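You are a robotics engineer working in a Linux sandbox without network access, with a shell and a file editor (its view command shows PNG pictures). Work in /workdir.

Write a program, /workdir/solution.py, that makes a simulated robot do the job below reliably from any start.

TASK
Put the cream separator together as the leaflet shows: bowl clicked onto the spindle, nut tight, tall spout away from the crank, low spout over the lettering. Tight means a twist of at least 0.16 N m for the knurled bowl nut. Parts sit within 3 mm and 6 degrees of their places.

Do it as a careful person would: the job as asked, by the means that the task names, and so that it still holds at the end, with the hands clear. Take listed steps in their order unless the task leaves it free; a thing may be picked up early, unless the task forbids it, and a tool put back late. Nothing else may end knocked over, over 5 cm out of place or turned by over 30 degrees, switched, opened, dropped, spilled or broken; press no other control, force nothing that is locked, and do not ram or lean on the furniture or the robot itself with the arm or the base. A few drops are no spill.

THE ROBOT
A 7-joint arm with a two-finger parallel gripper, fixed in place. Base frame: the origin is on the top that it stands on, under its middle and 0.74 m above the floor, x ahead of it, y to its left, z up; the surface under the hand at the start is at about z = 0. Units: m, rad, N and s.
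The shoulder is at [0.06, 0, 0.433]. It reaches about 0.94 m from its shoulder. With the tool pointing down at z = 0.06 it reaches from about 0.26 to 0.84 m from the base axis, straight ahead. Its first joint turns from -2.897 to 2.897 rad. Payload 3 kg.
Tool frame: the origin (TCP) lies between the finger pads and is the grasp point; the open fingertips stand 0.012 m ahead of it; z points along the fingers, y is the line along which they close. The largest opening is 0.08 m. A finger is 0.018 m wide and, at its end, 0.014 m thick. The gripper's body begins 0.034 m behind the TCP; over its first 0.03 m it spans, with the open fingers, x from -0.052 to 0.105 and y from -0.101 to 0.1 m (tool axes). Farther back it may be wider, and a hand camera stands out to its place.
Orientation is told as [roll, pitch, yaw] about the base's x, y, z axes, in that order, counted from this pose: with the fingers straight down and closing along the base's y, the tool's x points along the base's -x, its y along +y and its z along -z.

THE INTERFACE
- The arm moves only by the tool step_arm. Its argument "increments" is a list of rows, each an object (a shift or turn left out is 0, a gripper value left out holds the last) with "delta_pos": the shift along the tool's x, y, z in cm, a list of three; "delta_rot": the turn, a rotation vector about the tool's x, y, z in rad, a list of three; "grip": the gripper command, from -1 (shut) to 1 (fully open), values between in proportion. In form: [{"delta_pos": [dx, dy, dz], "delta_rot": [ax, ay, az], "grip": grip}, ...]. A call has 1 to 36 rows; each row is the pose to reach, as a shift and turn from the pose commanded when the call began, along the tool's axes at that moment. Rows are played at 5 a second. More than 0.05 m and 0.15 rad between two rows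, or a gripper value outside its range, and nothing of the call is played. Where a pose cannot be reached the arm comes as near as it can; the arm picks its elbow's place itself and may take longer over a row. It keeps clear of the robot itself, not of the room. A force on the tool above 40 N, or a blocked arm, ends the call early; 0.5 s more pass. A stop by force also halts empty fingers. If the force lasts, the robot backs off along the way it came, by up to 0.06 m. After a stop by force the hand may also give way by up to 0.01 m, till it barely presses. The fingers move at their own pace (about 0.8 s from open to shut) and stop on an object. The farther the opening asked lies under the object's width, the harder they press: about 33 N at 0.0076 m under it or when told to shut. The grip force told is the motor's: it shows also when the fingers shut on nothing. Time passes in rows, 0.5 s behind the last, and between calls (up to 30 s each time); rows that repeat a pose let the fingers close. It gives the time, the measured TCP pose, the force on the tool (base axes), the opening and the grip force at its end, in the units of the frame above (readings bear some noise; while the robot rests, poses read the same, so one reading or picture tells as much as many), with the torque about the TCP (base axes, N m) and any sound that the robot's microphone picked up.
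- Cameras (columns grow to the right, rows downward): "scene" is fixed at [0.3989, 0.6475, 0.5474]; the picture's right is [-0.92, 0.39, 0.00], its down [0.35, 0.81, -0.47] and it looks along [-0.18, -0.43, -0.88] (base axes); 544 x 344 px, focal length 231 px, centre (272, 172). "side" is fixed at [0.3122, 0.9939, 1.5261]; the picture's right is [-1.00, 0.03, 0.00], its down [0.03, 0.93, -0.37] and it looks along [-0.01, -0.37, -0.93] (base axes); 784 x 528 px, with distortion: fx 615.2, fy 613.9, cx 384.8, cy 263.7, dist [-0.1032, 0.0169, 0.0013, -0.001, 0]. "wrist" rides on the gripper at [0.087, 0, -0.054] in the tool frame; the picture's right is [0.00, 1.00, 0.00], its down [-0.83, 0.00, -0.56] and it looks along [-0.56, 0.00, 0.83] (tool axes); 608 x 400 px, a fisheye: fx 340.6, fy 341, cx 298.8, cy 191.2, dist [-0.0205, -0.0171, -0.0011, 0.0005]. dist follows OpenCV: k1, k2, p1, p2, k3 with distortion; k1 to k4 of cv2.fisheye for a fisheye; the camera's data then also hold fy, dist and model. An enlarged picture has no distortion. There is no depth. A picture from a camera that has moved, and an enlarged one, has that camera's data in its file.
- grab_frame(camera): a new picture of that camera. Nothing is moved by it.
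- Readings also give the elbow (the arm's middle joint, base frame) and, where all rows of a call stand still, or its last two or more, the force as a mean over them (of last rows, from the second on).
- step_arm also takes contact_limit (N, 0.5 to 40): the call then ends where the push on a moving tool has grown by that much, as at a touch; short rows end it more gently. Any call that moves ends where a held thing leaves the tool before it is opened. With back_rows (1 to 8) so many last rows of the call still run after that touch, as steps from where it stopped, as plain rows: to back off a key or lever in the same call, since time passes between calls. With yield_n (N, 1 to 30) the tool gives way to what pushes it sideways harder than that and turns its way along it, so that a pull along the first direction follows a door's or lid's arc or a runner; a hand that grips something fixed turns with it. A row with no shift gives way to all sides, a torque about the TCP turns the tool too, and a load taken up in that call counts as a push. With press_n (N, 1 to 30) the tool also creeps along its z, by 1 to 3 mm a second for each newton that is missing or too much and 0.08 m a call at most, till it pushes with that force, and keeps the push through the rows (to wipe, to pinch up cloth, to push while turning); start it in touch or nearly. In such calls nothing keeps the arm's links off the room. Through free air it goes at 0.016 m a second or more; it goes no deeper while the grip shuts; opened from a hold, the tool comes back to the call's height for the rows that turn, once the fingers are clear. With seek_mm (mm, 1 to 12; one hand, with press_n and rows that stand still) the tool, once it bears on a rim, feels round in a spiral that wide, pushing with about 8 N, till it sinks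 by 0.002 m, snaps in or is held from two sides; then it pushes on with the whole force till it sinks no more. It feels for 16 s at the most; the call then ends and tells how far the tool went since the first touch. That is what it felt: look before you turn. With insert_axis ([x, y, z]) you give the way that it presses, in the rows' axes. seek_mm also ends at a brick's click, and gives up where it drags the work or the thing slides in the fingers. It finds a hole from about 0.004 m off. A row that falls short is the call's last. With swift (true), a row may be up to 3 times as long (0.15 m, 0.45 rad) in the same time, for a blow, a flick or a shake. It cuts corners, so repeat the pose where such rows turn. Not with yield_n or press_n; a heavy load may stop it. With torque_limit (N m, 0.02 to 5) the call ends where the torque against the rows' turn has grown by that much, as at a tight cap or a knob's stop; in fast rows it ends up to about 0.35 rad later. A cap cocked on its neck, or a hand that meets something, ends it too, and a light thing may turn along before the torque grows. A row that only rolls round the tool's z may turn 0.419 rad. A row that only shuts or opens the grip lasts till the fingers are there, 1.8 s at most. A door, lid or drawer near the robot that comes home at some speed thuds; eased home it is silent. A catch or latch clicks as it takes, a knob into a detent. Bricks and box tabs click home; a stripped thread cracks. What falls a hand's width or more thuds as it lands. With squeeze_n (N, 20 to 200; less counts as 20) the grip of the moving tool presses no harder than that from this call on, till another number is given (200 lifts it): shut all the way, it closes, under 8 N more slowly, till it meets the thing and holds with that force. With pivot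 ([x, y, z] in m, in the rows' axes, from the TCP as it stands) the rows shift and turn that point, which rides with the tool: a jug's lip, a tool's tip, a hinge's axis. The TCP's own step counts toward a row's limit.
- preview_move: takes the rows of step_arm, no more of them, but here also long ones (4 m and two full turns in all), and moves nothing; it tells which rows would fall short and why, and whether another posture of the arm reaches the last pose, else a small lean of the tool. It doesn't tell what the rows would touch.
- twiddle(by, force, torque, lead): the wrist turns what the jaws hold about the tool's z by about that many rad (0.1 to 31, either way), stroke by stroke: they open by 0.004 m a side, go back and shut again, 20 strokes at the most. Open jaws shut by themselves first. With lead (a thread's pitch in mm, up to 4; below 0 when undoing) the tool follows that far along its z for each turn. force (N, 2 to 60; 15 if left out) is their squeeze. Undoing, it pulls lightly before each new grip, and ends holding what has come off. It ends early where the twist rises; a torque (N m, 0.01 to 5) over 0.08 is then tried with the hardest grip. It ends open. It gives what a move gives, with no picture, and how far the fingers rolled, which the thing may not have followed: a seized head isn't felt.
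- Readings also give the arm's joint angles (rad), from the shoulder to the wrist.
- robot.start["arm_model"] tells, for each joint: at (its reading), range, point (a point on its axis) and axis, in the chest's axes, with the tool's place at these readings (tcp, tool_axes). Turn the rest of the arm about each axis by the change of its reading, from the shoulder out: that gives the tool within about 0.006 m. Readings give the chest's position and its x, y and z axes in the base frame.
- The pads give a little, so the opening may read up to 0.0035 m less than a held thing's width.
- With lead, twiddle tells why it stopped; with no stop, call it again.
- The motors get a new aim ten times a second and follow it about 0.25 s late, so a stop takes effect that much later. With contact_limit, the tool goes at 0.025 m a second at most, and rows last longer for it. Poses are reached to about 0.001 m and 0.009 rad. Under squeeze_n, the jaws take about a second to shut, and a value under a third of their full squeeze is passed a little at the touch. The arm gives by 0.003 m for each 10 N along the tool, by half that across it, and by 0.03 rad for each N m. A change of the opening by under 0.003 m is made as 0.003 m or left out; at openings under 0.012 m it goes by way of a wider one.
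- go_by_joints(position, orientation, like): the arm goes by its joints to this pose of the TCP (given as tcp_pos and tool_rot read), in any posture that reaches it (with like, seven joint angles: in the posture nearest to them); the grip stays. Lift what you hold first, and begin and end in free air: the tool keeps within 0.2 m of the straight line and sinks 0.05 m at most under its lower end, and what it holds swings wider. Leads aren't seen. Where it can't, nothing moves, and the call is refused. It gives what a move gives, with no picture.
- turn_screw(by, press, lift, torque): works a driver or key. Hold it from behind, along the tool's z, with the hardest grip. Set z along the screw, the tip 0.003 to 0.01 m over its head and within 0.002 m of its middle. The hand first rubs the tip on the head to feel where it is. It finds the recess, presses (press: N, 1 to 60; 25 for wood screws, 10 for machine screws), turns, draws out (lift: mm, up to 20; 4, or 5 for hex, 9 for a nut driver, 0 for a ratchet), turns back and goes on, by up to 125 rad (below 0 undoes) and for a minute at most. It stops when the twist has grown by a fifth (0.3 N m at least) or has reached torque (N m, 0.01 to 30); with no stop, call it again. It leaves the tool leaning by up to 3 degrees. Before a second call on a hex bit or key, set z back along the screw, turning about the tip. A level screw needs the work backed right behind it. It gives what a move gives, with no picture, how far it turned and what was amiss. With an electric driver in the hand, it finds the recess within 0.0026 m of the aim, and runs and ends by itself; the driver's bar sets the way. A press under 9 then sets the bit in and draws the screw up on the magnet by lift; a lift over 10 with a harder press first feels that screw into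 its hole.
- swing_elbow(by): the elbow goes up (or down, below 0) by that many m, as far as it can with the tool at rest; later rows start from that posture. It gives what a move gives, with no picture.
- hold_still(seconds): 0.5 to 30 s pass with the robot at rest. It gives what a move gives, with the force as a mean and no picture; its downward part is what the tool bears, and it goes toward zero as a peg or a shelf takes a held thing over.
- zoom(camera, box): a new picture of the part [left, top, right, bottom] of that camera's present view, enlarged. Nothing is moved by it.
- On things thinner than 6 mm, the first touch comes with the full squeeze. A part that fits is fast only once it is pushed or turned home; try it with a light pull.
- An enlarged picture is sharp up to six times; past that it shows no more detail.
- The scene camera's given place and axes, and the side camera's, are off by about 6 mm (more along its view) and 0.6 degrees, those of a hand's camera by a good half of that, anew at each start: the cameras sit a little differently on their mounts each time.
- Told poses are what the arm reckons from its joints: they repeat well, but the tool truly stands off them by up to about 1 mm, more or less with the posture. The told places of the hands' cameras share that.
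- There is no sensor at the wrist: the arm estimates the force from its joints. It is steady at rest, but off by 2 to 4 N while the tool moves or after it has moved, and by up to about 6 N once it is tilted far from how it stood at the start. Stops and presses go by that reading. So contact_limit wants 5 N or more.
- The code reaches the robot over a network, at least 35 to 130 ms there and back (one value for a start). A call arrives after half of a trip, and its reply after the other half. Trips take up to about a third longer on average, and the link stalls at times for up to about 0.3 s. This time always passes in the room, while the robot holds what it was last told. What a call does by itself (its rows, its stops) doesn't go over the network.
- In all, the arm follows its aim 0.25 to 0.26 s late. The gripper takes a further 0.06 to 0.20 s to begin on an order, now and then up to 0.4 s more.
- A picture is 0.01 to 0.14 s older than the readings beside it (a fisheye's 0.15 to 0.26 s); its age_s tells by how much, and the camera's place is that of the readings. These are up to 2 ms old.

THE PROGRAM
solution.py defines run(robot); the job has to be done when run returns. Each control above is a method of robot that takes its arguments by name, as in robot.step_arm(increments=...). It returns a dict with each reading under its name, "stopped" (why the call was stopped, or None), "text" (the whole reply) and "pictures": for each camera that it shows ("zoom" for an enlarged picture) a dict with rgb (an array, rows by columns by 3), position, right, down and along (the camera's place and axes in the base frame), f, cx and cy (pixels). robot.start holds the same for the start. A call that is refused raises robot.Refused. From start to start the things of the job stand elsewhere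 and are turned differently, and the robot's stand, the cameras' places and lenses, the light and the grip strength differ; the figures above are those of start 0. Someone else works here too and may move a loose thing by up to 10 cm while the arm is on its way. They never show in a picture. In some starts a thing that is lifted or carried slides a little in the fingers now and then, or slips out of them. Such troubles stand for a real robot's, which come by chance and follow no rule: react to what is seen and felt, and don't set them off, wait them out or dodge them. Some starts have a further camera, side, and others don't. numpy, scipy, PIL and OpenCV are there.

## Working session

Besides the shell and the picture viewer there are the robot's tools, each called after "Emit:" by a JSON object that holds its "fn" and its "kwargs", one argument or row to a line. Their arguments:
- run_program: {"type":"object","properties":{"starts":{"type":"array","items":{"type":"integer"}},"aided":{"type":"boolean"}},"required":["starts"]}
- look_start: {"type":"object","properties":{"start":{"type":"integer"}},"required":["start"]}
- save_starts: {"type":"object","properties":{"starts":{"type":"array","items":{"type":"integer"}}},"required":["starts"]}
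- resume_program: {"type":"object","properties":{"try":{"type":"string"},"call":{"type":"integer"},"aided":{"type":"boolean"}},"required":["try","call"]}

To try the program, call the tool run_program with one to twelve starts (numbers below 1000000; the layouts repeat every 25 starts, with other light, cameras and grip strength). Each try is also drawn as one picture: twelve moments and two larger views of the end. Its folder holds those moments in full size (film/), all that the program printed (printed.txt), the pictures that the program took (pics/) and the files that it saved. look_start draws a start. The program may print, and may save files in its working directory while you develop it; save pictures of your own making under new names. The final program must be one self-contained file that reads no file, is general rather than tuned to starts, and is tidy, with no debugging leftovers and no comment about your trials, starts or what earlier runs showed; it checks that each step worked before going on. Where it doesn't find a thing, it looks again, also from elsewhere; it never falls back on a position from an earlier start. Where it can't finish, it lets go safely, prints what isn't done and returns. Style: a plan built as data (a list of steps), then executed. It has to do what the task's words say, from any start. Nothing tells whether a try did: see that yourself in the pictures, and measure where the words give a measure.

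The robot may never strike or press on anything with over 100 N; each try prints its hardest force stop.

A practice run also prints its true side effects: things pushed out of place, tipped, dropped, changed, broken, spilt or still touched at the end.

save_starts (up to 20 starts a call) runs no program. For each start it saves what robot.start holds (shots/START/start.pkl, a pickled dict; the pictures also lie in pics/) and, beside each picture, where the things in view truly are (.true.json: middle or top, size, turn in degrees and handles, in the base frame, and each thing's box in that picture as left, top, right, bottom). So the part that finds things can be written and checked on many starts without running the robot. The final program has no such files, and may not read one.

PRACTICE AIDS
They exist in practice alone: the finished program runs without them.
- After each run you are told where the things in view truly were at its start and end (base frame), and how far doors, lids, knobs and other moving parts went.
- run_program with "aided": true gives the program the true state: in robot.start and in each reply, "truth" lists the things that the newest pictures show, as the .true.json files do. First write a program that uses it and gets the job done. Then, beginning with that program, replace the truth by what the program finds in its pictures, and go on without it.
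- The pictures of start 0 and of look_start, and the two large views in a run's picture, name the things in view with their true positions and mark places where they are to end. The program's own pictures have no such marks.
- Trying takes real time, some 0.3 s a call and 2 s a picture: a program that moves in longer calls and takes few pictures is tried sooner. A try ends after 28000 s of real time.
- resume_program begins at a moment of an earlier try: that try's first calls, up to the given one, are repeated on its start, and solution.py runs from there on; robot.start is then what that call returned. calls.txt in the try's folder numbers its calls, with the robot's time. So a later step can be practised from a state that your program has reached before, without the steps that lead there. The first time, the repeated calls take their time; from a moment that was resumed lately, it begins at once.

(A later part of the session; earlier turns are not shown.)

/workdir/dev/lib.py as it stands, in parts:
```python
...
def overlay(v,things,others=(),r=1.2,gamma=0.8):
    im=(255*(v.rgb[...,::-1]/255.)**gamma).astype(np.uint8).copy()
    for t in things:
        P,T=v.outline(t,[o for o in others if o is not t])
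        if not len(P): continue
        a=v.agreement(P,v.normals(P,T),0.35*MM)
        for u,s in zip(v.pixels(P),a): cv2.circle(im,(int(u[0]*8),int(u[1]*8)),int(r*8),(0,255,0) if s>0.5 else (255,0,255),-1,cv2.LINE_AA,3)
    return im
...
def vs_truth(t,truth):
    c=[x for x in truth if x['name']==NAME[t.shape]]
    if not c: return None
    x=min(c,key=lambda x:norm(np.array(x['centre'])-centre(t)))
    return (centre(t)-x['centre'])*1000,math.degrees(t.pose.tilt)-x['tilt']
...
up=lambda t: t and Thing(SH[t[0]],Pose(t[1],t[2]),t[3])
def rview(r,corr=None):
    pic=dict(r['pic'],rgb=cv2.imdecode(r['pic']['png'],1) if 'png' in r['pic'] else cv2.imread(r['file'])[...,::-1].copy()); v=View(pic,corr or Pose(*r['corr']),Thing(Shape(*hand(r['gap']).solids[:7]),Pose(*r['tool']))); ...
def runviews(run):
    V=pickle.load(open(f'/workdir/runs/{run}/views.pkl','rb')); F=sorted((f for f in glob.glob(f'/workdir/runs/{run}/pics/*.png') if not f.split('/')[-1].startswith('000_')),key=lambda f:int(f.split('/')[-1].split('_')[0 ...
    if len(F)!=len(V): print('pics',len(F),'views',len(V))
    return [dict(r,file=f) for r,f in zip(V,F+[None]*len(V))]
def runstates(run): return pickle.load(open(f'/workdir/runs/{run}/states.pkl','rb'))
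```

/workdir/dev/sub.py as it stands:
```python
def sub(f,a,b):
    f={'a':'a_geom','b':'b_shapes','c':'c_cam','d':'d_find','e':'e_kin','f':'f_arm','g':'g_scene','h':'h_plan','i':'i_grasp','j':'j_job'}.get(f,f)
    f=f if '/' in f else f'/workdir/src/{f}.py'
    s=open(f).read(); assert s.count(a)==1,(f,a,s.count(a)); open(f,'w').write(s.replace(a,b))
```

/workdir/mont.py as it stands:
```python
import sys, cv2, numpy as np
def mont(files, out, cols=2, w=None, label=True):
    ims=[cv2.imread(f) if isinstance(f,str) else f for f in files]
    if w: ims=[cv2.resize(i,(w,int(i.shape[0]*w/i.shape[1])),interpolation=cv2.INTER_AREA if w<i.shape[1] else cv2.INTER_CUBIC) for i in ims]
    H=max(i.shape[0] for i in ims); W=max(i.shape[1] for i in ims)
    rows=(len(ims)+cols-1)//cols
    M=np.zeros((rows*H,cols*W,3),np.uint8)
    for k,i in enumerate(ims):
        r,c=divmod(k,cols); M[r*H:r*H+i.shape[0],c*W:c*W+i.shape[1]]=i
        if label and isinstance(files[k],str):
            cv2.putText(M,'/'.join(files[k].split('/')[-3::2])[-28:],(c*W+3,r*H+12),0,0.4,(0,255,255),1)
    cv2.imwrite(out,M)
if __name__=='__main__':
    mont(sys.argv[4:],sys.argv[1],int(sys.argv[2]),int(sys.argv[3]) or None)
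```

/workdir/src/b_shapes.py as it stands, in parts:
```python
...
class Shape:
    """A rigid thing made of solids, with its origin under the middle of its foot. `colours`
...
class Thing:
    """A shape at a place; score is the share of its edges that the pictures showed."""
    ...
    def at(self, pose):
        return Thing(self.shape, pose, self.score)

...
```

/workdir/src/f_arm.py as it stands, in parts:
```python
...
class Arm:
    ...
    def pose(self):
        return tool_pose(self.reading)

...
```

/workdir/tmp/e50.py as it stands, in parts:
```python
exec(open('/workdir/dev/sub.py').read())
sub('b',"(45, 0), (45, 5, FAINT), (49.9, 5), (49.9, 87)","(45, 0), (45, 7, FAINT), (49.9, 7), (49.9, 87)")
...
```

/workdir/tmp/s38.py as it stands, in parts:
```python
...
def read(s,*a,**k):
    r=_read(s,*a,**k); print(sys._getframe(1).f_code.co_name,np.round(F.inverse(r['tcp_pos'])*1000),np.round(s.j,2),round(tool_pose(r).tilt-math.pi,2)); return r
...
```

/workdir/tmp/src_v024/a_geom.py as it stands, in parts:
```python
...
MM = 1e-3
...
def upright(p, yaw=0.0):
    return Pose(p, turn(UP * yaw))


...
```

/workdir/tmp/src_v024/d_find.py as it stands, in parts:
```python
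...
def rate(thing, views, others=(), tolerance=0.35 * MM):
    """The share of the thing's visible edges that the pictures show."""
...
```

```bash
cd /workdir; grep -v go_b runs/026_start17/printed.txt | cut -c1-190 | head -120
```

```text
== 11 tall spout after call 338 real 1s
  any_grasp (3.5s): TALL_SPOUT grip 0 z85 open 20 lean 15 tool tilt 23
    #339 step1  t742.7 p[-0.0 -0.2 278.8] e[0.0 0.0 0.0]r0 j0.16,0.05 F[0.8 -0.3 1.7] g20.3/0 
    #340 step18  t746.9 p[-252.2 6.7 194.4] e[-0.2 0.0 -0.0]r5 j-0.32,0.96 F[0.8 1.9 2.2] g20.3/0 
    #341 step11  t749.7 p[-386.3 139.6 135.2] e[-1.2 0.4 0.3]r2 j-0.47,1.57 F[0.9 1.6 1.2] g20.3/0 
  inspect@342: TALL_SPOUT [-344.5 146.6 -3.1] tilt 9.4 yaw 58 s0.75 err [0.0 0.3 -0.1] true tilt 9 moved [0.6 0.1 0.6]
    #343 step4  t751.9 p[-387.0 139.4 105.9] e[-1.4 0.2 -0.2]r5 j-0.44,1.71 F[-0.1 2.0 1.9] g20.3/0 
    #344 step1 {'contact_limit': 6} t753.3 p[-386.4 139.5 84.4] e[-1.5 0.8 0.1]r5 j-0.43,1.80 F[0.1 1.1 2.2] g20.3/0 
    #345 step1 {'squeeze_n': 200.0} t754.5 p[-386.3 139.5 84.7] e[-1.5 0.9 0.4]r7 j-0.43,1.79 F[1.4 1.5 3.5] g3.5/44 
    #346 step4  t755.9 p[-386.0 139.7 125.4] e[-1.5 0.8 0.7]r4 j-0.46,1.63 F[-0.1 2.0 -0.9] g3.1/44 
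  in_hand@348: TALL_SPOUT [-346.3 146.2 36.3] tilt 10.6 yaw 59 s0.76 err [-0.5 0.0 0.2] true tilt 11 moved [0.4 -1.9 -2.0]
  in_hand@357: TALL_SPOUT [1.0 0.4 248.8] tilt 0.3 yaw -180 s0.75 err [-0.9 0.5 0.2] true tilt 0 moved [-0.1 0.2 0.5]
TRIAL tall spout 1.2 0
    #358 step2  t768.9 p[40.3 -26.6 316.9] e[0.2 0.2 0.3]r7 j0.07,0.21 F[1.2 0.0 0.4] g3.1/44 
    #359 step18 {'yield_n': 3, 'contact_limit': 10} t773.1 p[40.4 -26.2 263.9] e[-0.3 0.3 0.1]r5 j0.07,0.23 F[0.4 0.6 0.4] g3.1/44 
    #360 step17 {'yield_n': 3, 'contact_limit': 10} t777.1 p[40.0 -27.1 213.9] e[0.6 -0.1 0.1]r5 j0.08,0.25 F[1.1 0.9 0.5] g3.1/44 
  in_hand@362: TALL_SPOUT [-0.2 -1.8 128.9] tilt 0.1 yaw -177 s0.79 err [0.3 0.4 -0.5] true tilt 0 moved [-0.4 0.2 -0.2]
    #363 step1 {'contact_limit': 10} t779.3 p[39.3 -28.2 214.2] e[-0.3 0.4 0.2]r12 j0.08,0.27 F[0.5 1.1 0.1] g3.1/44 
    #364 step4 {'yield_n': 3, 'contact_limit': 10} t780.7 p[39.5 -28.3 204.9] e[-0.2 0.6 -0.0]r11 j0.08,0.27 F[0.8 0.5 0.1] g3.1/44 
  in_hand@366: TALL_SPOUT [0.3 -0.2 120.5] tilt 0.7 yaw 179 s0.77 err [-0.6 -0.1 -0.1] true tilt 1 moved [0.0 -0.3 0.3]
    #367 step1 {'contact_limit': 10} t782.9 p[40.2 -26.6 205.0] e[0.2 0.6 0.3]r11 j0.09,0.27 F[1.3 1.1 0.7] g3.1/44 
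    #368 step3 {'contact_limit': 6} t784.1 p[40.6 -26.4 202.5] e[0.0 1.0 1.8]r11 j0.09,0.27 F[-0.8 1.3 8.4] g3.1/44 
TRIAL ok
  in_hand@370: TALL_SPOUT [0.6 0.3 117.5] tilt 0.3 yaw -178 s0.78 err [0.0 0.3 -0.9] true tilt 0 moved [-0.1 -0.1 -0.3]
    #371 step4 {'yield_n': 3} t786.9 p[40.3 -26.4 221.8] e[0.0 0.4 0.3]r11 j0.09,0.26 F[2.0 0.2 -1.0] g3.1/44 
    #372 step3  t788.1 p[38.4 -28.0 332.9] e[0.6 -0.1 0.9]r13 j0.08,0.23 F[0.3 0.9 0.1] g3.1/44 
  in_hand@374: TALL_SPOUT [-1.0 -1.0 247.7] tilt 0.4 yaw 179 s0.74 err [0.1 -0.4 0.1] true tilt 0 moved [0.6 -0.1 -0.3]
TRIAL tall spout 2.0 2.1
    #375 step2  t790.5 p[41.0 -25.6 316.4] e[0.9 -0.5 0.1]r10 j0.08,0.23 F[0.1 0.4 1.2] g3.1/44 
    #376 step18 {'yield_n': 3, 'contact_limit': 10} t794.7 p[41.7 -25.2 261.8] e[0.4 0.4 -0.1]r34 j0.09,0.24 F[1.0 1.4 0.2] g3.1/44 
    #377 step16 {'yield_n': 3, 'contact_limit': 10} t798.5 p[42.0 -24.7 214.3] e[0.0 0.5 0.3]r40 j0.10,0.28 F[0.7 -0.4 1.2] g3.1/44 
  in_hand@379: TALL_SPOUT [3.0 1.8 128.8] tilt 1.4 yaw -178 s0.76 err [0.3 -0.1 -0.3] true tilt 1 moved [-0.7 0.2 0.1]
    #380 step1 {'contact_limit': 10} t800.8 p[41.5 -25.0 213.5] e[-0.4 0.1 -0.4]r44 j0.10,0.29 F[0.5 -0.1 0.7] g3.1/44 
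    #381 step3 {'yield_n': 3, 'contact_limit': 10} t802.0 p[41.5 -25.6 208.7] e[0.1 0.3 2.9]r46 j0.10,0.29 F[-0.1 -0.9 7.0] g3.1/44 
    #382 step2 {'yield_n': 3, 'contact_limit': 10} t802.9 p[41.5 -25.9 208.6] e[0.4 0.3 2.8]r45 j0.10,0.29 F[-0.5 -0.8 7.1] g3.1/44 
  in_hand@384: TALL_SPOUT [3.1 1.6 124.0] tilt 1.8 yaw -177 s0.78 err [1.1 0.0 -0.0] true tilt 2 moved [0.1 0.4 0.8]
    #385 step3  t805.6 p[41.7 -25.9 218.9] e[-0.4 0.2 -0.1]r44 j0.10,0.28 F[0.7 -0.6 -1.4] g3.1/44 
  in_hand@387: TALL_SPOUT [3.1 1.5 133.9] tilt 1.8 yaw -178 s0.79 err [-0.2 -0.2 -0.3] true tilt 2 moved [-0.2 -0.5 -0.2]
    #388 step1 {'contact_limit': 10} t807.8 p[40.2 -27.8 214.4] e[0.4 0.3 0.2]r42 j0.09,0.26 F[0.4 0.0 -0.5] g3.1/44 
    #389 step4 {'yield_n': 3, 'contact_limit': 10} t809.2 p[40.3 -27.6 205.2] e[0.1 0.6 0.2]r42 j0.10,0.27 F[0.5 -0.5 1.0] g3.1/44 
  in_hand@391: TALL_SPOUT [1.1 -0.6 120.6] tilt 0.1 yaw -180 s0.75 err [0.8 -0.1 0.2] true tilt 0 moved [0.2 0.3 0.1]
    #392 step1 {'contact_limit': 10} t811.4 p[39.7 -27.0 205.0] e[-0.3 1.1 0.0]r43 j0.09,0.27 F[0.8 0.0 1.1] g3.1/44 
    #393 step3 {'contact_limit': 6} t812.6 p[39.4 -26.9 202.6] e[-0.4 0.9 1.7]r44 j0.10,0.27 F[0.9 0.8 4.5] g3.1/44 
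TRIAL ok
  in_hand@395: TALL_SPOUT [0.3 0.3 117.6] tilt 0.2 yaw 180 s0.78 err [0.0 -0.1 0.1] true tilt 0 moved [0.1 -0.1 -0.4]
    #396 step4 {'yield_n': 3} t815.4 p[39.2 -26.7 222.4] e[-0.2 0.2 0.6]r45 j0.09,0.26 F[0.5 0.6 -0.7] g3.1/44 
    #397 step3  t816.6 p[38.9 -26.3 332.2] e[0.9 -2.5 0.1]r45 j0.09,0.22 F[0.8 0.3 -0.4] g2.7/44 
  in_hand@399: TALL_SPOUT [2.2 5.6 247.3] tilt 3.8 yaw 179 s0.74 err [-0.3 0.6 -0.0] true tilt 4 moved [-2.2 1.2 -0.0]
    #400 step2  t819.0 p[39.5 -26.3 333.3] e[1.2 -2.5 0.3]r47 j0.10,0.18 F[1.8 1.0 -0.2] g2.7/44 
  in_hand@402: TALL_SPOUT [0.3 -0.2 248.2] tilt 0.3 yaw -179 s0.74 err [-0.2 -0.2 -0.4] true tilt 0 moved [-0.1 0.1 0.6]
TRIAL tall spout 2.5 4.2
    #403 step2  t821.4 p[37.0 -25.6 316.6] e[1.2 -2.2 0.1]r47 j0.10,0.19 F[1.6 1.3 0.5] g2.7/45 
    #404 step18 {'yield_n': 3, 'contact_limit': 10} t825.5 p[37.0 -25.9 263.7] e[0.7 -0.9 -0.0]r48 j0.10,0.21 F[-0.7 0.4 0.5] g2.7/44 
    #405 step17 {'yield_n': 3, 'contact_limit': 10} t829.5 p[37.4 -25.9 214.2] e[0.0 0.6 0.2]r58 j0.11,0.24 F[-0.8 1.4 0.2] g2.7/44 
  in_hand@407: TALL_SPOUT [-0.3 2.4 128.8] tilt 1.3 yaw 180 s0.76 err [0.4 -0.4 -0.2] true tilt 1 moved [0.0 -0.1 -0.3]
    #408 step1 {'contact_limit': 10} t831.7 p[37.4 -26.0 214.3] e[-0.1 0.5 0.0]r57 j0.11,0.24 F[-1.2 1.1 -0.1] g2.7/44 
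    #409 step3 {'yield_n': 3, 'contact_limit': 10} t832.9 p[38.7 -27.1 207.9] e[0.9 2.1 2.6]r55 j0.11,0.24 F[0.4 4.1 5.2] g2.7/44 
  in_hand@411: TALL_SPOUT [0.0 2.8 123.3] tilt 1.7 yaw -179 s0.76 err [0.2 -0.3 -0.1] true tilt 2 moved [-0.4 -0.2 0.6]
    #412 step3  t835.5 p[39.1 -27.0 218.0] e[-0.3 0.8 0.2]r57 j0.11,0.24 F[-0.1 -0.1 -1.7] g2.7/44 
  in_hand@414: TALL_SPOUT [1.5 2.0 132.6] tilt 1.5 yaw -178 s0.76 err [1.1 0.6 -0.4] true tilt 1 moved [0.3 0.3 -0.6]
    #415 step1 {'contact_limit': 10} t838.0 p[35.0 -28.4 214.7] e[-0.4 0.3 0.1]r57 j0.11,0.26 F[0.9 -0.1 -0.8] g2.7/44 
    #416 step4 {'yield_n': 3, 'contact_limit': 10} t839.3 p[36.7 -29.6 208.4] e[0.7 2.2 2.8]r54 j0.11,0.25 F[1.1 3.4 6.3] g2.7/44 
    #417 step2 {'yield_n': 3, 'contact_limit': 10} t840.3 p[36.4 -29.5 208.7] e[0.6 1.9 3.1]r54 j0.11,0.26 F[2.0 4.6 5.4] g2.7/44 
  in_hand@419: TALL_SPOUT [-1.2 1.9 123.9] tilt 1.6 yaw -180 s0.75 err [1.7 -0.5 -0.6] true tilt 2 moved [-0.5 -0.6 0.7]
    #420 step3  t842.9 p[36.0 -29.3 219.0] e[-0.5 0.0 0.4]r57 j0.11,0.25 F[1.9 0.4 -0.2] g2.7/44 
  in_hand@422: TALL_SPOUT [0.1 1.3 133.1] tilt 1.5 yaw -177 s0.76 err [3.2 0.0 0.1] true tilt 1 moved [0.4 0.8 -1.1]
    #423 step1 {'contact_limit': 10} t845.2 p[32.5 -32.3 214.6] e[-0.1 -0.1 -0.3]r56 j0.10,0.26 F[1.7 0.4 1.1] g2.7/44 
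    #424 step3 {'yield_n': 3, 'contact_limit': 10} t846.4 p[34.3 -33.1 209.0] e[0.6 1.9 2.9]r50 j0.10,0.25 F[1.4 3.3 7.4] g2.7/44 
    #425 step2 {'yield_n': 3, 'contact_limit': 10} t847.4 p[34.5 -33.1 208.8] e[0.6 2.1 2.7]r50 j0.10,0.25 F[1.1 2.6 8.3] g2.7/44 
  in_hand@427: TALL_SPOUT [-2.1 0.2 124.3] tilt 1.5 yaw 178 s0.76 err [2.3 0.0 0.1] true tilt 2 moved [-0.5 -0.7 0.9]
    #428 step3  t850.0 p[34.6 -33.1 218.6] e[-0.2 0.2 -0.2]r54 j0.11,0.26 F[0.6 0.0 0.5] g2.7/44 
  in_hand@430: TALL_SPOUT [-0.3 -1.0 133.0] tilt 1.1 yaw 179 s0.78 err [3.5 -0.1 0.2] true tilt 1 moved [0.6 0.5 -0.7]
    #431 step1 {'contact_limit': 10} t852.2 p[33.2 -33.5 214.9] e[0.2 0.1 -0.2]r50 j0.10,0.26 F[-0.2 0.6 0.8] g2.7/44 
    #432 step4 {'yield_n': 3, 'contact_limit': 10} t853.6 p[34.8 -33.4 209.0] e[-0.0 1.9 2.9]r54 j0.11,0.26 F[0.5 4.8 7.1] g2.7/44 
    #433 step2 {'yield_n': 3, 'contact_limit': 10} t854.5 p[34.3 -32.7 205.9] e[-0.7 1.4 -0.2]r57 j0.11,0.27 F[0.8 1.4 1.9] g2.7/44 
  in_hand@435: TALL_SPOUT [-0.5 -0.1 120.7] tilt 1.4 yaw 180 s0.78 err [2.0 -0.5 -0.3] true tilt 1 moved [-0.4 -0.1 0.4]
    #436 step1 {'contact_limit': 10} t856.8 p[36.5 -31.5 206.1] e[0.3 0.5 0.5]r49 j0.11,0.25 F[3.1 -2.9 2.4] g2.7/44 
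    #437 step3 {'contact_limit': 6} t858.0 p[36.7 -31.7 202.9] e[0.4 0.8 1.6]r50 j0.11,0.26 F[1.7 -1.5 3.3] g2.7/44 
TRIAL ok
  in_hand@439: TALL_SPOUT [0.4 -0.1 117.9] tilt 0.4 yaw -180 s0.75 err [2.7 0.1 -0.5] true tilt 0 moved [0.2 -0.5 0.3]
    #440 step4 {'yield_n': 3} t860.8 p[36.8 -31.2 221.9] e[-0.0 0.3 -0.1]r56 j0.11,0.26 F[1.7 0.4 -1.5] g2.7/44 
    #441 step3  t862.0 p[34.1 -32.0 332.2] e[3.0 -4.5 -0.1]r60 j0.10,0.24 F[1.1 0.4 -1.1] g2.7/44 
    #442 step1  t862.7 p[35.9 -31.4 333.4] e[3.2 -4.9 0.2]r63 j0.11,0.22 F[0.1 0.8 -0.1] g2.7/44 
  in_hand@444: TALL_SPOUT [0.7 -1.0 247.4] tilt 0.7 yaw 178 s0.74 err [1.8 0.2 -0.2] true tilt 1 moved [0.3 0.5 -0.5]
TRIAL tall spout 3.0 1.0
    #445 step2  t865.1 p[39.9 -32.2 317.3] e[3.0 -3.3 0.1]r55 j0.11,0.21 F[1.3 0.9 0.5] g2.7/44 
    #446 step18 {'yield_n': 3, 'contact_limit': 10} t869.3 p[39.8 -32.1 264.4] e[1.3 -1.4 -0.1]r59 j0.11,0.23 F[1.0 0.0 -0.1] g2.7/44 
    #447 step17 {'yield_n': 3, 'contact_limit': 10} t873.3 p[39.3 -31.3 215.0] e[-0.8 0.4 0.3]r45 j0.12,0.23 F[0.2 1.0 -0.1] g2.7/44 
  in_hand@449: TALL_SPOUT [1.9 -2.9 129.4] tilt 1.2 yaw -179 s0.75 err [2.9 -0.1 0.2] true tilt 1 moved [0.2 -0.3 0.2]
    #450 step1 {'contact_limit': 10} t875.5 p[38.5 -31.8 214.6] e[-1.0 0.5 0.1]r46 j0.12,0.24 F[0.0 2.2 0.3] g2.7/44 
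    #451 step4 {'yield_n': 3, 'contact_limit': 10} t877.0 p[38.6 -33.1 210.2] e[0.0 0.0 0.0]r0 j0.12,0.25 F[0.8 1.7 1.2] g2.7/44 stopped in row 4: touch
    #452 step2 {'yield_n': 3, 'contact_limit': 10} t878.2 p[38.8 -33.9 209.9] e[0.0 0.0 0.0]r0 j0.12,0.25 F[1.1 1.0 3.3] g2.7/44 stopped in row 2: touch
  in_hand@454: TALL_SPOUT [2.6 -2.9 124.9] tilt 0.1 yaw 180 s0.77 err [3.1 -0.7 -0.6] true tilt 0 moved [-0.5 -0.1 0.6]
    #455 step3  t880.8 p[38.9 -33.5 219.5] e[-0.4 0.1 -0.4]r0 j0.12,0.25 F[1.8 1.3 -0.3] g2.7/44 
  in_hand@457: TALL_SPOUT [3.2 -2.8 134.3] tilt 0.2 yaw 179 s0.78 err [2.5 -0.2 -0.3] true tilt 0 moved [0.2 0.4 -0.2]
    #458 step1 {'contact_limit': 10} t883.0 p[38.0 -31.3 214.0] e[0.0 0.0 -0.6]r7 j0.12,0.24 F[1.4 1.1 0.1] g2.7/44 
    #459 step3 {'yield_n': 3, 'contact_limit': 10} t884.2 p[37.7 -31.4 205.8] e[0.1 -0.3 0.0]r8 j0.12,0.24 F[1.3 -0.5 0.1] g2.7/44 
  in_hand@461: TALL_SPOUT [0.7 -0.5 120.6] tilt 0.4 yaw -179 s0.77 err [3.1 -0.3 -0.6] true tilt 0 moved [-0.1 -0.2 -0.3]
    #462 step1 {'contact_limit': 10} t886.4 p[35.8 -31.0 205.2] e[-0.1 -0.2 -1.0]r6 j0.12,0.25 F[2.0 1.0 -0.2] g2.7/44 
    #463 step2 {'contact_limit': 6} t887.4 p[35.9 -31.2 203.0] e[0.1 -0.1 0.5]r5 j0.12,0.25 F[0.9 1.1 2.3] g2.7/44 
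TRIAL ok
  in_hand@465: TALL_SPOUT [-0.2 0.3 117.8] tilt 0.1 yaw -180 s0.76 err [3.0 -0.4 -0.6] true tilt 0 moved [-0.4 0.2 0.1]
    #466 step4 {'yield_n': 3} t890.2 p[35.9 -30.8 222.4] e[-0.4 -0.1 -0.7]r7 j0.12,0.24 F[0.5 1.0 -0.1] g2.7/44 
    #467 step3  t891.4 p[36.0 -31.1 333.2] e[-0.4 0.0 -0.2]r5 j0.12,0.21 F[0.6 1.1 -1.1] g2.7/45 
  in_hand@469: TALL_SPOUT [-0.4 -0.2 247.6] tilt 0.0 yaw 179 s0.76 err [2.1 -0.7 0.2] true tilt 0 moved [0.5 -0.2 -0.5]
TRIAL real
    #470 step2  t893.8 p[37.0 -30.9 317.6] e[0.2 0.2 -0.1]r5 j0.12,0.21 F[1.1 -0.3 1.1] g2.7/44 
    #471 step18 {'yield_n': 3, 'contact_limit': 10} t898.0 p[37.0 -30.3 265.0] e[-0.5 0.1 0.1]r4 j0.12,0.22 F[1.2 2.2 0.8] g2.7/44 
    #472 step17 {'yield_n': 3, 'contact_limit': 10} t902.1 p[37.2 -30.4 214.0] e[-0.3 0.4 -1.0]r10 j0.13,0.23 F[1.6 1.6 0.2] g2.7/44 
  in_hand@474: TALL_SPOUT [-0.1 0.6 129.4] tilt 0.6 yaw -179 s0.76 err [3.1 -0.0 0.2] true tilt 1 moved [0.1 -0.1 0.6]
    #475 step1 {'contact_limit': 10} t904.3 p[35.9 -30.7 214.3] e[-0.2 -0.3 -0.2]r8 j0.13,0.23 F[1.6 1.9 0.4] g2.7/45 
    #476 step3 {'yield_n': 3, 'contact_limit': 10} t905.5 p[36.7 -31.8 207.1] e[0.9 0.5 1.5]r11 j0.13,0.23 F[2.9 1.6 4.6] g2.7/44 
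  in_hand@478: TALL_SPOUT [-0.7 0.2 122.9] tilt 1.0 yaw -180 s0.79 err [2.5 -0.4 -0.2] true tilt 1 moved [-0.6 -0.1 0.4]
    #479 step3  t908.2 p[36.8 -31.6 216.7] e[-0.3 -0.0 -0.6]r9 j0.13,0.23 F[0.6 1.1 -0.7] g2.7/44 
  in_hand@481: TALL_SPOUT [0.2 0.1 132.0] tilt 0.6 yaw -180 s0.78 err [2.5 0.2 -0.2] true tilt 1 moved [0.2 0.4 -0.4]
    #482 step1 {'contact_limit': 10} t910.4 p[36.7 -31.7 214.5] e[-0.3 -0.4 -0.4]r10 j0.13,0.23 F[0.4 0.6 0.3] g2.7/45 
    #483 step4 {'yield_n': 3, 'contact_limit': 10} t911.8 p[37.2 -31.7 205.2] e[-0.3 0.1 -0.7]r10 j0.13,0.24 F[0.8 1.4 1.5] g2.7/44 
  in_hand@485: TALL_SPOUT [0.6 -0.2 120.8] tilt 0.4 yaw 180 s0.79 err [2.6 -0.5 -0.5] true tilt 0 moved [0.1 -0.1 0.3]
    #486 step1 {'contact_limit': 10} t914.1 p[36.3 -31.1 205.2] e[-0.2 -0.2 -0.2]r5 j0.13,0.24 F[1.2 1.2 1.1] g2.7/44 
    #487 step3 {'contact_limit': 6} t915.2 p[36.5 -31.5 202.7] e[0.2 0.0 1.4]r5 j0.13,0.24 F[0.4 0.5 4.6] g2.7/44 
```

```bash
cd /workdir; grep -v go_b runs/026_start17/printed.txt | cut -c1-190 | sed -n '121,175p'; cat > tmp/s43.py <<'E'
exec(open('/workdir/dev/lib.py').read())
V=runviews('026_start17'); ims=[]
for i,r in enumerate(V):
    if r['call'] in (357,469,485):
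        f=r['fits'][-1]; t=up(f['result'])
        for q in (V[i-1],r):
            fn=f'tmp/q{len(ims)}.jpg'; cv2.imwrite(fn,overlay(rview(q),[t],[],r=0.8)); ims.append(fn); print(q['pic']['f'])
import os; os.system('python3 mont.py tmp/m.jpg 3 600 '+' '.join(ims[0::2]+ims[1::2]))
E
python3 tmp/s43.py
```

```text
    #488 step1  t916.7 p[35.6 -30.8 201.3] e[-0.5 -0.9 -0.0]r6 j0.13,0.24 F[0.9 0.8 3.8] g9.4/0 
    #489 step4  t918.1 p[35.7 -30.5 255.4] e[-0.3 0.0 -0.4]r5 j0.13,0.22 F[0.6 1.1 1.5] g9.4/0 
    #490 step1  t919.5 p[35.8 -30.6 255.3] e[-0.2 0.1 -0.5]r5 j0.13,0.23 F[0.8 1.3 1.7] g70.6/0 
    #491 step18  t923.8 p[23.6 -33.8 343.6] e[0.7 0.1 -0.7]r3 j0.14,0.07 F[0.9 -0.1 0.7] g70.6/0 
    #492 step6  t925.6 p[10.7 -30.0 380.8] e[0.6 0.0 -0.1]r7 j0.16,0.01 F[0.4 0.0 1.1] g70.6/0 
  spin@493: TALL_SPOUT [0.2 0.5 117.4] tilt 0.1 yaw 174 s0.92 err [-0.6 -0.0 -1.1] true tilt 0 was 0 off
    #494 step7  t929.0 p[-10.3 31.2 327.9] e[0.6 0.2 -0.1]r5 j0.14,0.08 F[1.5 1.7 1.1] g70.6/0 
  spin@495: TALL_SPOUT [-0.6 0.3 117.4] tilt 0.5 yaw 174 s0.87 err [-0.5 -0.4 -0.8] true tilt 0 was 0 off
    #496 step14  t934.6 p[-33.0 1.7 328.5] e[0.4 0.2 0.5]r6 j-0.11,-0.05 F[0.6 2.0 1.4] g70.6/0 
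  spin@497: TALL_SPOUT [-0.2 0.2 117.3] tilt 0.1 yaw 173 s0.85 err [-0.3 -0.3 -1.1] true tilt 0 was -0 off
tall spout: it does not sit right
  any_grasp (2.8s): TALL_SPOUT grip 0 z85 open 8 lean 0 tool tilt 0
    #498 step1  t941.9 p[-32.9 1.9 328.4] e[0.2 0.3 0.4]r7 j-0.11,-0.05 F[0.7 2.2 1.3] g9.4/0 
    #499 step17  t946.0 p[47.5 7.5 274.2] e[0.4 0.4 -0.1]r9 j0.20,0.06 F[1.0 0.5 0.7] g9.4/0 
    #500 step3  t947.1 p[46.9 8.1 249.2] e[-0.3 -0.1 -0.3]r7 j0.20,0.04 F[0.5 1.1 1.2] g9.4/0 
  inspect@501: TALL_SPOUT [-0.4 0.6 117.5] tilt 0.2 yaw 173 s0.81 err [-0.6 -0.4 -0.9] true tilt 0 moved [-0.2 -0.1 0.2]
    #502 step4  t949.3 p[46.5 7.2 224.8] e[0.1 -0.5 0.1]r2 j0.20,0.01 F[0.4 1.2 2.5] g9.4/0 
    #503 step1 {'contact_limit': 6} t950.8 p[46.9 7.2 201.5] e[0.1 -0.1 -1.1]r2 j0.20,-0.02 F[-0.3 0.5 1.9] g9.4/0 
    #504 step1 {'squeeze_n': 200.0} t951.8 p[46.9 7.2 201.7] e[0.1 -0.1 -0.9]r2 j0.20,-0.02 F[-0.4 0.6 2.0] g3.5/44 
    #505 step4  t953.2 p[46.9 7.7 241.6] e[-0.4 -0.2 -0.6]r7 j0.20,0.03 F[0.0 0.4 -1.4] g3.5/44 
  in_hand@507: TALL_SPOUT [0.6 1.1 157.8] tilt 0.6 yaw 172 s0.80 err [-1.3 -0.4 -0.6] true tilt 0 moved [0.5 1.2 1.3]
    #508 step18  t959.4 p[-51.2 -62.6 341.8] e[0.4 -0.1 0.0]r9 j-0.11,-0.03 F[0.4 2.1 0.3] g3.5/43 
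    #509 step18  t963.6 p[-205.1 -106.1 334.1] e[-0.1 -0.4 0.1]r8 j-0.40,-0.04 F[0.2 1.9 0.2] g3.5/44 
    #510 step11  t966.4 p[-205.6 -105.0 108.4] e[-1.3 -1.1 -0.4]r8 j-0.21,0.36 F[0.2 0.3 0.1] g3.5/44 
  in_hand@512: TALL_SPOUT [-160.7 -118.2 24.1] tilt 0.4 yaw -32 s0.84 err [-0.8 -0.3 -0.6] true tilt 0 moved [-0.5 0.5 -0.5]
    #513 step1  t968.7 p[-205.5 -104.8 109.4] e[-1.4 -1.2 0.1]r4 j-0.21,0.37 F[-0.1 -0.5 0.6] g3.5/44 
    #514 step10 {'contact_limit': 6} t971.6 p[-204.9 -104.9 83.6] e[0.0 0.0 0.0]r0 j-0.16,0.39 F[0.1 0.6 1.3] g3.5/44 stopped in row 10: touch
    #515 step1  t972.5 p[-204.9 -104.9 83.5] e[0.0 0.0 -0.1]r0 j-0.16,0.39 F[0.4 0.8 1.2] g9.0/0 
    #516 step4  t973.9 p[-204.9 -105.2 138.6] e[0.3 -0.0 0.1]r0 j-0.25,0.30 F[1.1 1.0 0.3] g9.0/0 
    #517 step1  t975.3 p[-205.2 -105.0 138.4] e[0.1 -0.3 -0.1]r0 j-0.25,0.30 F[0.9 1.0 0.3] g70.2/0 
  park (38.7s): TALL_SPOUT [-160.0 -119.2 -0.6] tilt 0.1 yaw -33 s0.00 err [-1.6 -0.0 -1.2] true tilt 0
  any_grasp (3.2s): TALL_SPOUT grip 0 z85 open 20 lean 0 tool tilt 0
    #518 step1  t980.0 p[-205.2 -105.0 138.4] e[0.1 -0.3 -0.1]r0 j-0.24,0.30 F[0.8 1.0 0.3] g19.9/0 
    #519 step18  t984.3 p[-206.0 -103.1 132.7] e[0.5 -0.4 0.2]r6 j-0.53,0.63 F[0.7 1.2 1.4] g19.9/0 
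    #520 step17  t988.3 p[-205.2 -104.7 131.1] e[0.9 -0.0 -0.2]r12 j-0.78,0.94 F[0.4 1.1 1.7] g19.9/0 
  inspect@521: TALL_SPOUT [-159.9 -119.2 -0.3] tilt 0.2 yaw -33 s0.82 err [-1.5 -0.0 -0.8] true tilt 0 moved [0.1 -0.0 0.3]
    #522 step4  t990.4 p[-205.3 -104.2 106.3] e[0.4 0.0 -0.5]r9 j-0.70,1.01 F[0.5 1.1 2.1] g19.9/0 
    #523 step1 {'contact_limit': 6} t991.9 p[-205.5 -103.7 84.8] e[-0.1 -0.2 -0.3]r8 j-0.66,1.08 F[0.8 2.3 1.2] g19.9/0 
    #524 step1 {'squeeze_n': 200.0} t992.9 p[-205.4 -103.9 84.9] e[0.1 -0.1 -0.2]r9 j-0.66,1.08 F[1.6 2.6 1.2] g3.1/44 
    #525 step4  t994.2 p[-205.8 -103.5 125.2] e[-0.2 -0.5 0.0]r10 j-0.77,0.96 F[0.7 0.2 -1.2] g3.1/44 
  in_hand@527: TALL_SPOUT [-161.2 -117.5 39.5] tilt 0.5 yaw -31 s0.73 err [-1.1 -0.4 -0.2] true tilt 0 moved [-1.1 -0.3 -0.4]
    #528 step10  t998.3 p[-174.7 -152.5 135.1] e[0.7 0.2 -0.4]r8 j-0.62,0.72 F[0.4 0.0 -0.1] g3.1/44 
    #529 step3  t999.5 p[-175.6 -152.1 110.0] e[0.7 -0.5 -0.6]r8 j-0.56,0.77 F[0.8 0.6 -0.1] g3.1/44 
  in_hand@531: TALL_SPOUT [-140.2 -119.9 25.4] tilt 0.2 yaw 29 s0.77 err [-1.6 -1.1 0.0] true tilt 0 moved [-0.3 0.1 0.6]
    #532 step1  t1001.6 p[-175.4 -151.9 109.6] e[0.6 -0.3 -0.5]r5 j-0.56,0.77 F[0.6 0.4 -0.6] g3.1/44 
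    #533 step10 {'contact_limit': 6} t1004.4 p[-175.3 -152.3 84.8] e[0.0 0.0 0.0]r0 j-0.50,0.81 F[0.7 0.9 2.0] g3.1/44 stopped in row 10: touch
    #534 step1  t1005.9 p[-175.4 -152.3 84.8] e[0.0 -0.1 0.0]r0 j-0.50,0.81 F[1.5 0.9 0.7] g10.1/0 
    #535 step4  t1007.2 p[-175.7 -151.5 139.7] e[-0.8 -0.3 -0.1]r0 j-0.61,0.68 F[1.3 1.1 1.4] g10.1/0 
    #536 step1  t1008.8 p[-175.9 -151.5 139.9] e[-0.8 -0.5 0.1]r1 j-0.61,0.68 F[1.1 1.0 1.4] g70.2/0 
  park (26.7s): TALL_SPOUT [-140.1 -120.0 0.2] tilt 0.3 yaw 29 s0.00 err [-1.5 0.1 -0.2] true tilt 0
  any_grasp (3.0s): TALL_SPOUT grip 0 z85 open 20 lean 0 tool tilt 0
    #537 step1  t1013.3 p[-175.8 -151.5 139.9] e[-0.8 -0.4 0.1]r1 j-0.61,0.68 F[1.2 1.0 1.3] g19.9/0 
    #538 step9  t1015.7 p[-181.9 -142.7 132.4] e[-1.2 -0.0 -0.2]r6 j-0.64,0.76 F[1.2 0.2 1.6] g19.9/0 
  inspect@539: TALL_SPOUT [-140.2 -120.2 -0.2] tilt 0.1 yaw 28 s0.82 err [-1.2 0.1 -0.6] true tilt 0 moved [-0.0 -0.2 -0.4]
    #540 step4  t1017.8 p[-182.8 -142.5 106.8] e[-1.1 -0.5 -0.2]r5 j-0.57,0.82 F[0.2 1.2 1.2] g19.9/0 
pics 111 views 110
194.0
671.4
200.8
620.0
200.8
620.0
```

View /workdir/tmp/m.jpg

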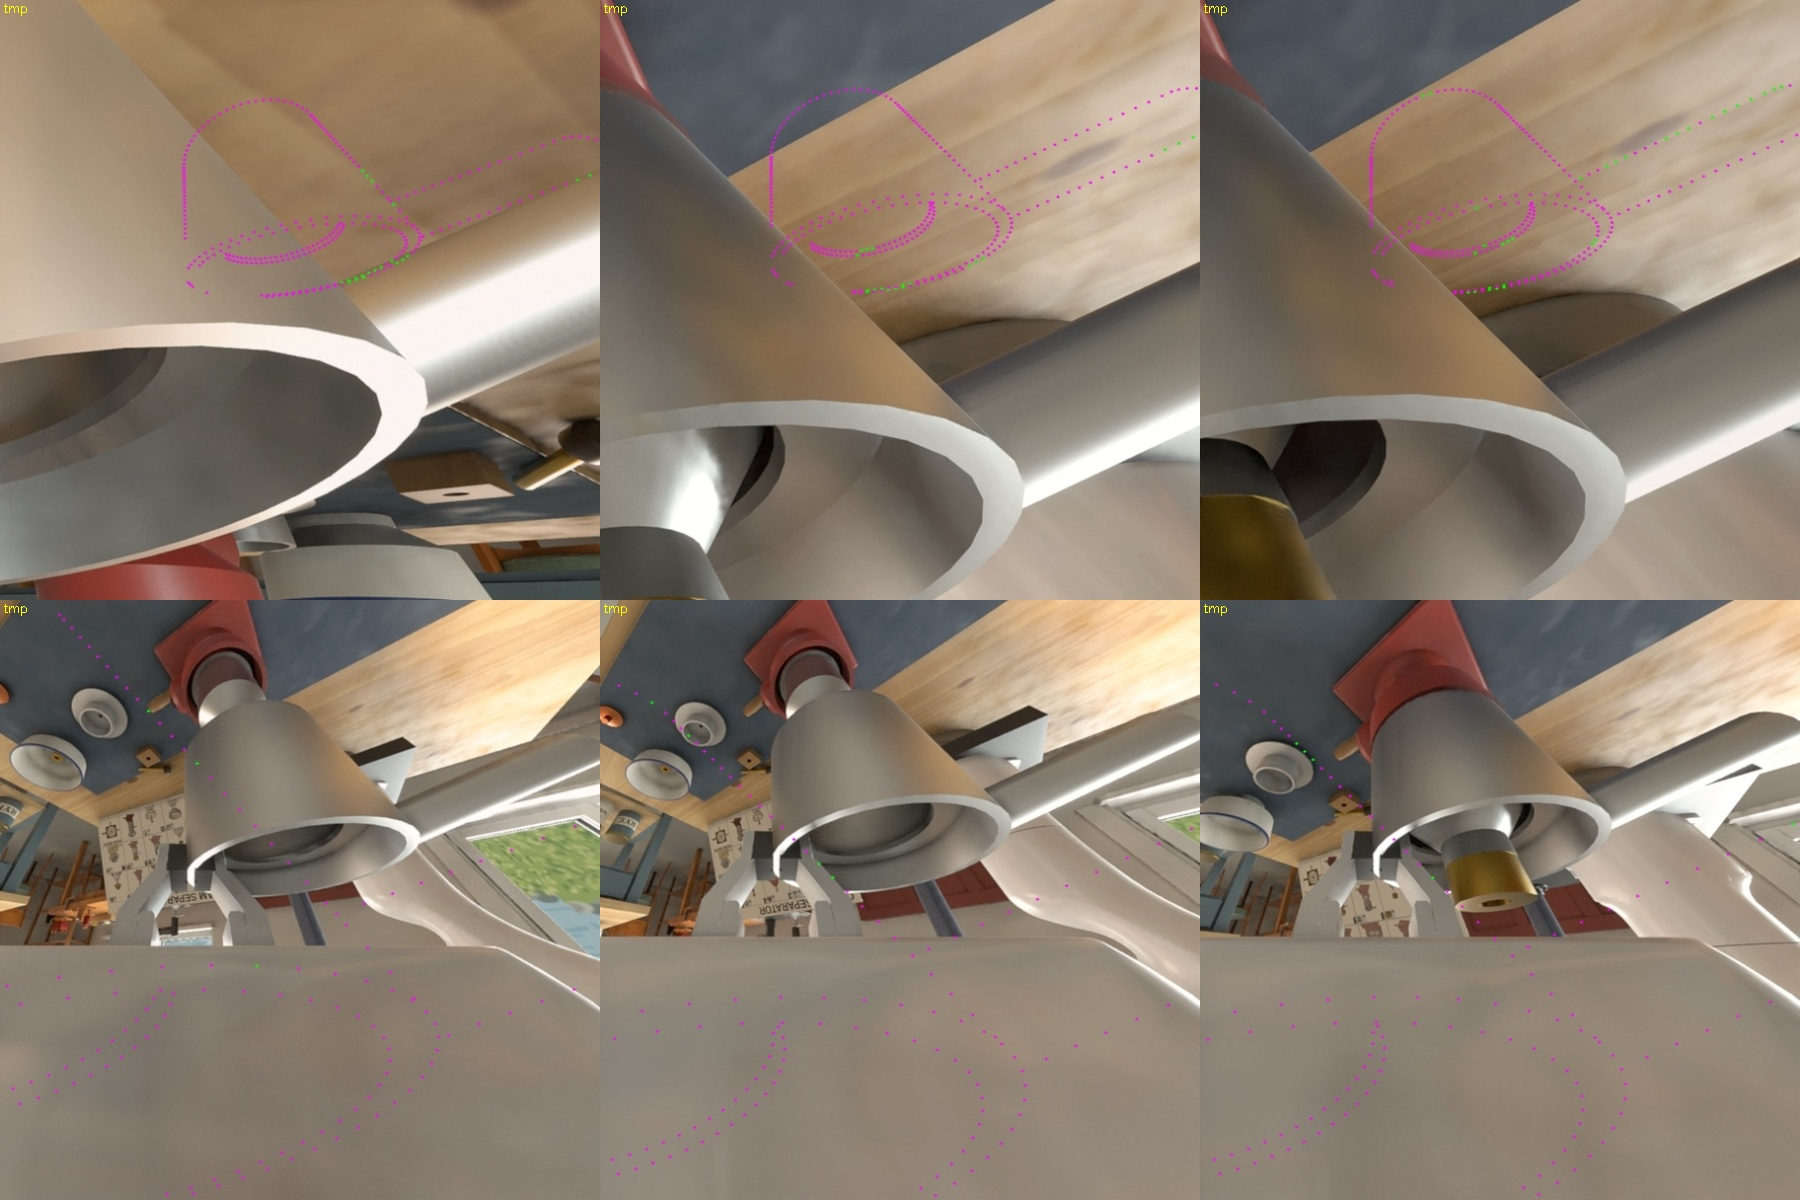

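```bash
cd /workdir; grep -E "any_grasp|park|^tall|in_hand@5[3-9]" runs/026_start17/printed.txt | cut -c1-150 | tail -32; ls runs/026_start17/pics | head -8
```

```text
  any_grasp (3.5s): TALL_SPOUT grip 0 z85 open 20 lean 15 tool tilt 23
tall spout: it does not sit right
  any_grasp (2.8s): TALL_SPOUT grip 0 z85 open 8 lean 0 tool tilt 0
  park (38.7s): TALL_SPOUT [-160.0 -119.2 -0.6] tilt 0.1 yaw -33 s0.00 err [-1.6 -0.0 -1.2] true tilt 0
  any_grasp (3.2s): TALL_SPOUT grip 0 z85 open 20 lean 0 tool tilt 0
  in_hand@531: TALL_SPOUT [-140.2 -119.9 25.4] tilt 0.2 yaw 29 s0.77 err [-1.6 -1.1 0.0] true tilt 0 moved [-0.3 0.1 0.6]
  park (26.7s): TALL_SPOUT [-140.1 -120.0 0.2] tilt 0.3 yaw 29 s0.00 err [-1.5 0.1 -0.2] true tilt 0
  any_grasp (3.0s): TALL_SPOUT grip 0 z85 open 20 lean 0 tool tilt 0
  in_hand@545: TALL_SPOUT [-141.0 -120.5 40.0] tilt 0.2 yaw 29 s0.77 err [-1.2 -0.7 0.5] true tilt 0 moved [0.0 -0.5 0.4]
  in_hand@549: TALL_SPOUT [-140.4 -120.4 24.3] tilt 0.3 yaw 28 s0.75 err [-1.3 -0.2 -0.2] true tilt 0 moved [-0.3 0.1 -0.3]
  park (30.0s): TALL_SPOUT [-139.3 -120.2 -0.3] tilt 0.1 yaw 29 s0.00 err [-1.6 -0.3 -0.7] true tilt 0
  any_grasp (3.2s): TALL_SPOUT grip 0 z85 open 20 lean 0 tool tilt 0
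  in_hand@563: TALL_SPOUT [-140.1 -119.3 39.6] tilt 0.4 yaw 29 s0.76 err [-1.4 -1.2 0.3] true tilt 0 moved [0.1 -0.8 0.2]
  in_hand@567: TALL_SPOUT [-139.6 -119.5 24.8] tilt 0.1 yaw 29 s0.76 err [-1.3 -0.5 -0.7] true tilt 0 moved [-0.7 0.5 -0.2]
  park (25.5s): TALL_SPOUT [-139.5 -120.2 -0.3] tilt 0.1 yaw 29 s0.00 err [-2.6 0.6 -0.8] true tilt 0
  any_grasp (3.3s): TALL_SPOUT grip 0 z85 open 20 lean 0 tool tilt 0
  in_hand@581: TALL_SPOUT [-140.1 -120.4 39.3] tilt 0.2 yaw 29 s0.76 err [-1.3 -0.9 -0.2] true tilt 0 moved [0.2 -0.6 1.1]
  in_hand@585: TALL_SPOUT [-140.3 -119.4 25.0] tilt 0.2 yaw 29 s0.75 err [-1.3 -0.4 -0.3] true tilt 0 moved [-0.5 -0.0 0.2]
  park (29.1s): TALL_SPOUT [-139.9 -119.8 -0.3] tilt 0.1 yaw 29 s0.00 err [-1.9 0.1 -0.7] true tilt 0
  any_grasp (2.9s): TALL_SPOUT grip 0 z85 open 20 lean 0 tool tilt 0
  in_hand@599: TALL_SPOUT [-141.0 -119.7 39.7] tilt 0.3 yaw 28 s0.76 err [-1.6 -0.6 0.2] true tilt 0 moved [0.5 -0.8 0.2]
  park (25.3s): TALL_SPOUT [-139.8 -120.5 -0.2] tilt 0.0 yaw 29 s0.00 err [-1.3 -0.7 -0.7] true tilt 0
  any_grasp (3.0s): TALL_SPOUT grip 0 z85 open 20 lean 0 tool tilt 0
  park (24.2s): TALL_SPOUT [-140.3 -120.5 -0.3] tilt 0.1 yaw 29 s0.00 err [-1.2 -0.1 -0.7] true tilt 0
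  any_grasp (2.9s): TALL_SPOUT grip 0 z85 open 20 lean 0 tool tilt 0
  park (24.0s): TALL_SPOUT [-140.9 -119.8 -1.0] tilt 0.1 yaw 29 s0.00 err [-1.1 -0.8 -1.5] true tilt 0
383_zoom.json
383_zoom.png
387_zoom.json
387_zoom.png
392_zoom.json
392_zoom.png
393_zoom.json
393_zoom.png
```

```bash
cd /workdir; python3 - <<'E'
exec(open('/workdir/dev/sub.py').read())
sub('/workdir/dev/lib.py',"    if len(F)!=len(V): print('pics',len(F),'views',len(V))\n","    if len(F)==len(V)+1: F=F[1:]\n    if len(F)!=len(V): print('pics',len(F),'views',len(V))\n")
E
cat > tmp/s43.py <<'E'
exec(open('/workdir/dev/lib.py').read())
V=runviews('026_start17'); ims=[]
for i,r in enumerate(V):
    if r['call'] in (357,469,485,507,531):
        f=r['fits'][-1]; t=up(f['result']); vs=[rview(V[i-1]),rview(r)]
        tube=Shape(t.shape.solids[-1])
        print(r['call'],vs_truth(t,r['truth']))
        for v in vs: print('  ',np.round([rate(Thing(tube,t.pose@upright([0,0,0],math.radians(a))),[v],[t.at(t.pose@upright([0,0,0],math.radians(a)))],0.5*MM) for a in range(-10,11,1)],2))
        if r['call'] in (357,469,507):
          for v in vs:
            fn=f'tmp/q{len(ims)}.jpg'; cv2.imwrite(fn,overlay(v,[t],[],r=0.8)); ims.append(fn)
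import os; os.system('python3 mont.py tmp/m.jpg 3 600 '+' '.join(ims[0::2]+ims[1::2]))
E
python3 tmp/s43.py
```

```text
357 (array([-0.933,  0.465,  0.217]), 0.28906950659343783)
   [0.23 0.22 0.22 0.26 0.3  0.31 0.37 0.37 0.38 0.35 0.38 0.34 0.36 0.34 0.37 0.39 0.36 0.34 0.29 0.22 0.11]
   [0.26 0.35 0.41 0.45 0.46 0.42 0.41 0.37 0.33 0.27 0.23 0.18 0.17 0.16 0.11 0.06 0.03 0.01 0.06 0.11 0.12]
469 (array([ 2.087, -0.702,  0.181]), 0.042726815166497734)
   [0.26 0.29 0.33 0.32 0.34 0.25 0.31 0.35 0.29 0.31 0.4  0.31 0.18 0.15 0.21 0.28 0.35 0.39 0.32 0.26 0.29]
   [0.43 0.42 0.39 0.3  0.21 0.15 0.16 0.26 0.3  0.23 0.18 0.18 0.25 0.22 0.1  0.06 0.06 0.01 0.05 0.07 0.04]
485 (array([ 2.648, -0.494, -0.506]), 0.410236603031144)
   [0.27 0.32 0.35 0.36 0.31 0.36 0.29 0.29 0.33 0.4  0.51 0.35 0.16 0.15 0.28 0.4  0.37 0.41 0.46 0.45 0.42]
   [0.38 0.38 0.3  0.2  0.16 0.14 0.17 0.21 0.22 0.25 0.26 0.26 0.23 0.2  0.19 0.16 0.15 0.14 0.16 0.23 0.18]
507 (array([-1.268, -0.423, -0.59 ]), 0.5599471718387012)
   [0.19 0.28 0.32 0.21 0.13 0.1  0.13 0.15 0.2  0.32 0.37 0.34 0.23 0.21 0.24 0.25 0.24 0.21 0.18 0.15 0.18]
   [0.09 0.23 0.28 0.3  0.28 0.36 0.44 0.48 0.51 0.44 0.43 0.42 0.44 0.45 0.42 0.35 0.32 0.19 0.15 0.1  0.05]
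531 (array([-1.612, -1.052,  0.003]), 0.23148280604)
   [0.07 0.07 0.08 0.08 0.09 0.13 0.23 0.21 0.26 0.3  0.3  0.31 0.28 0.15 0.12 0.08 0.13 0.17 0.11 0.19 0.28]
   [0.11 0.11 0.19 0.09 0.14 0.17 0.32 0.27 0.33 0.31 0.39 0.29 0.16 0.07 0.24 0.25 0.18 0.21 0.16 0.23 0.3 ]
```

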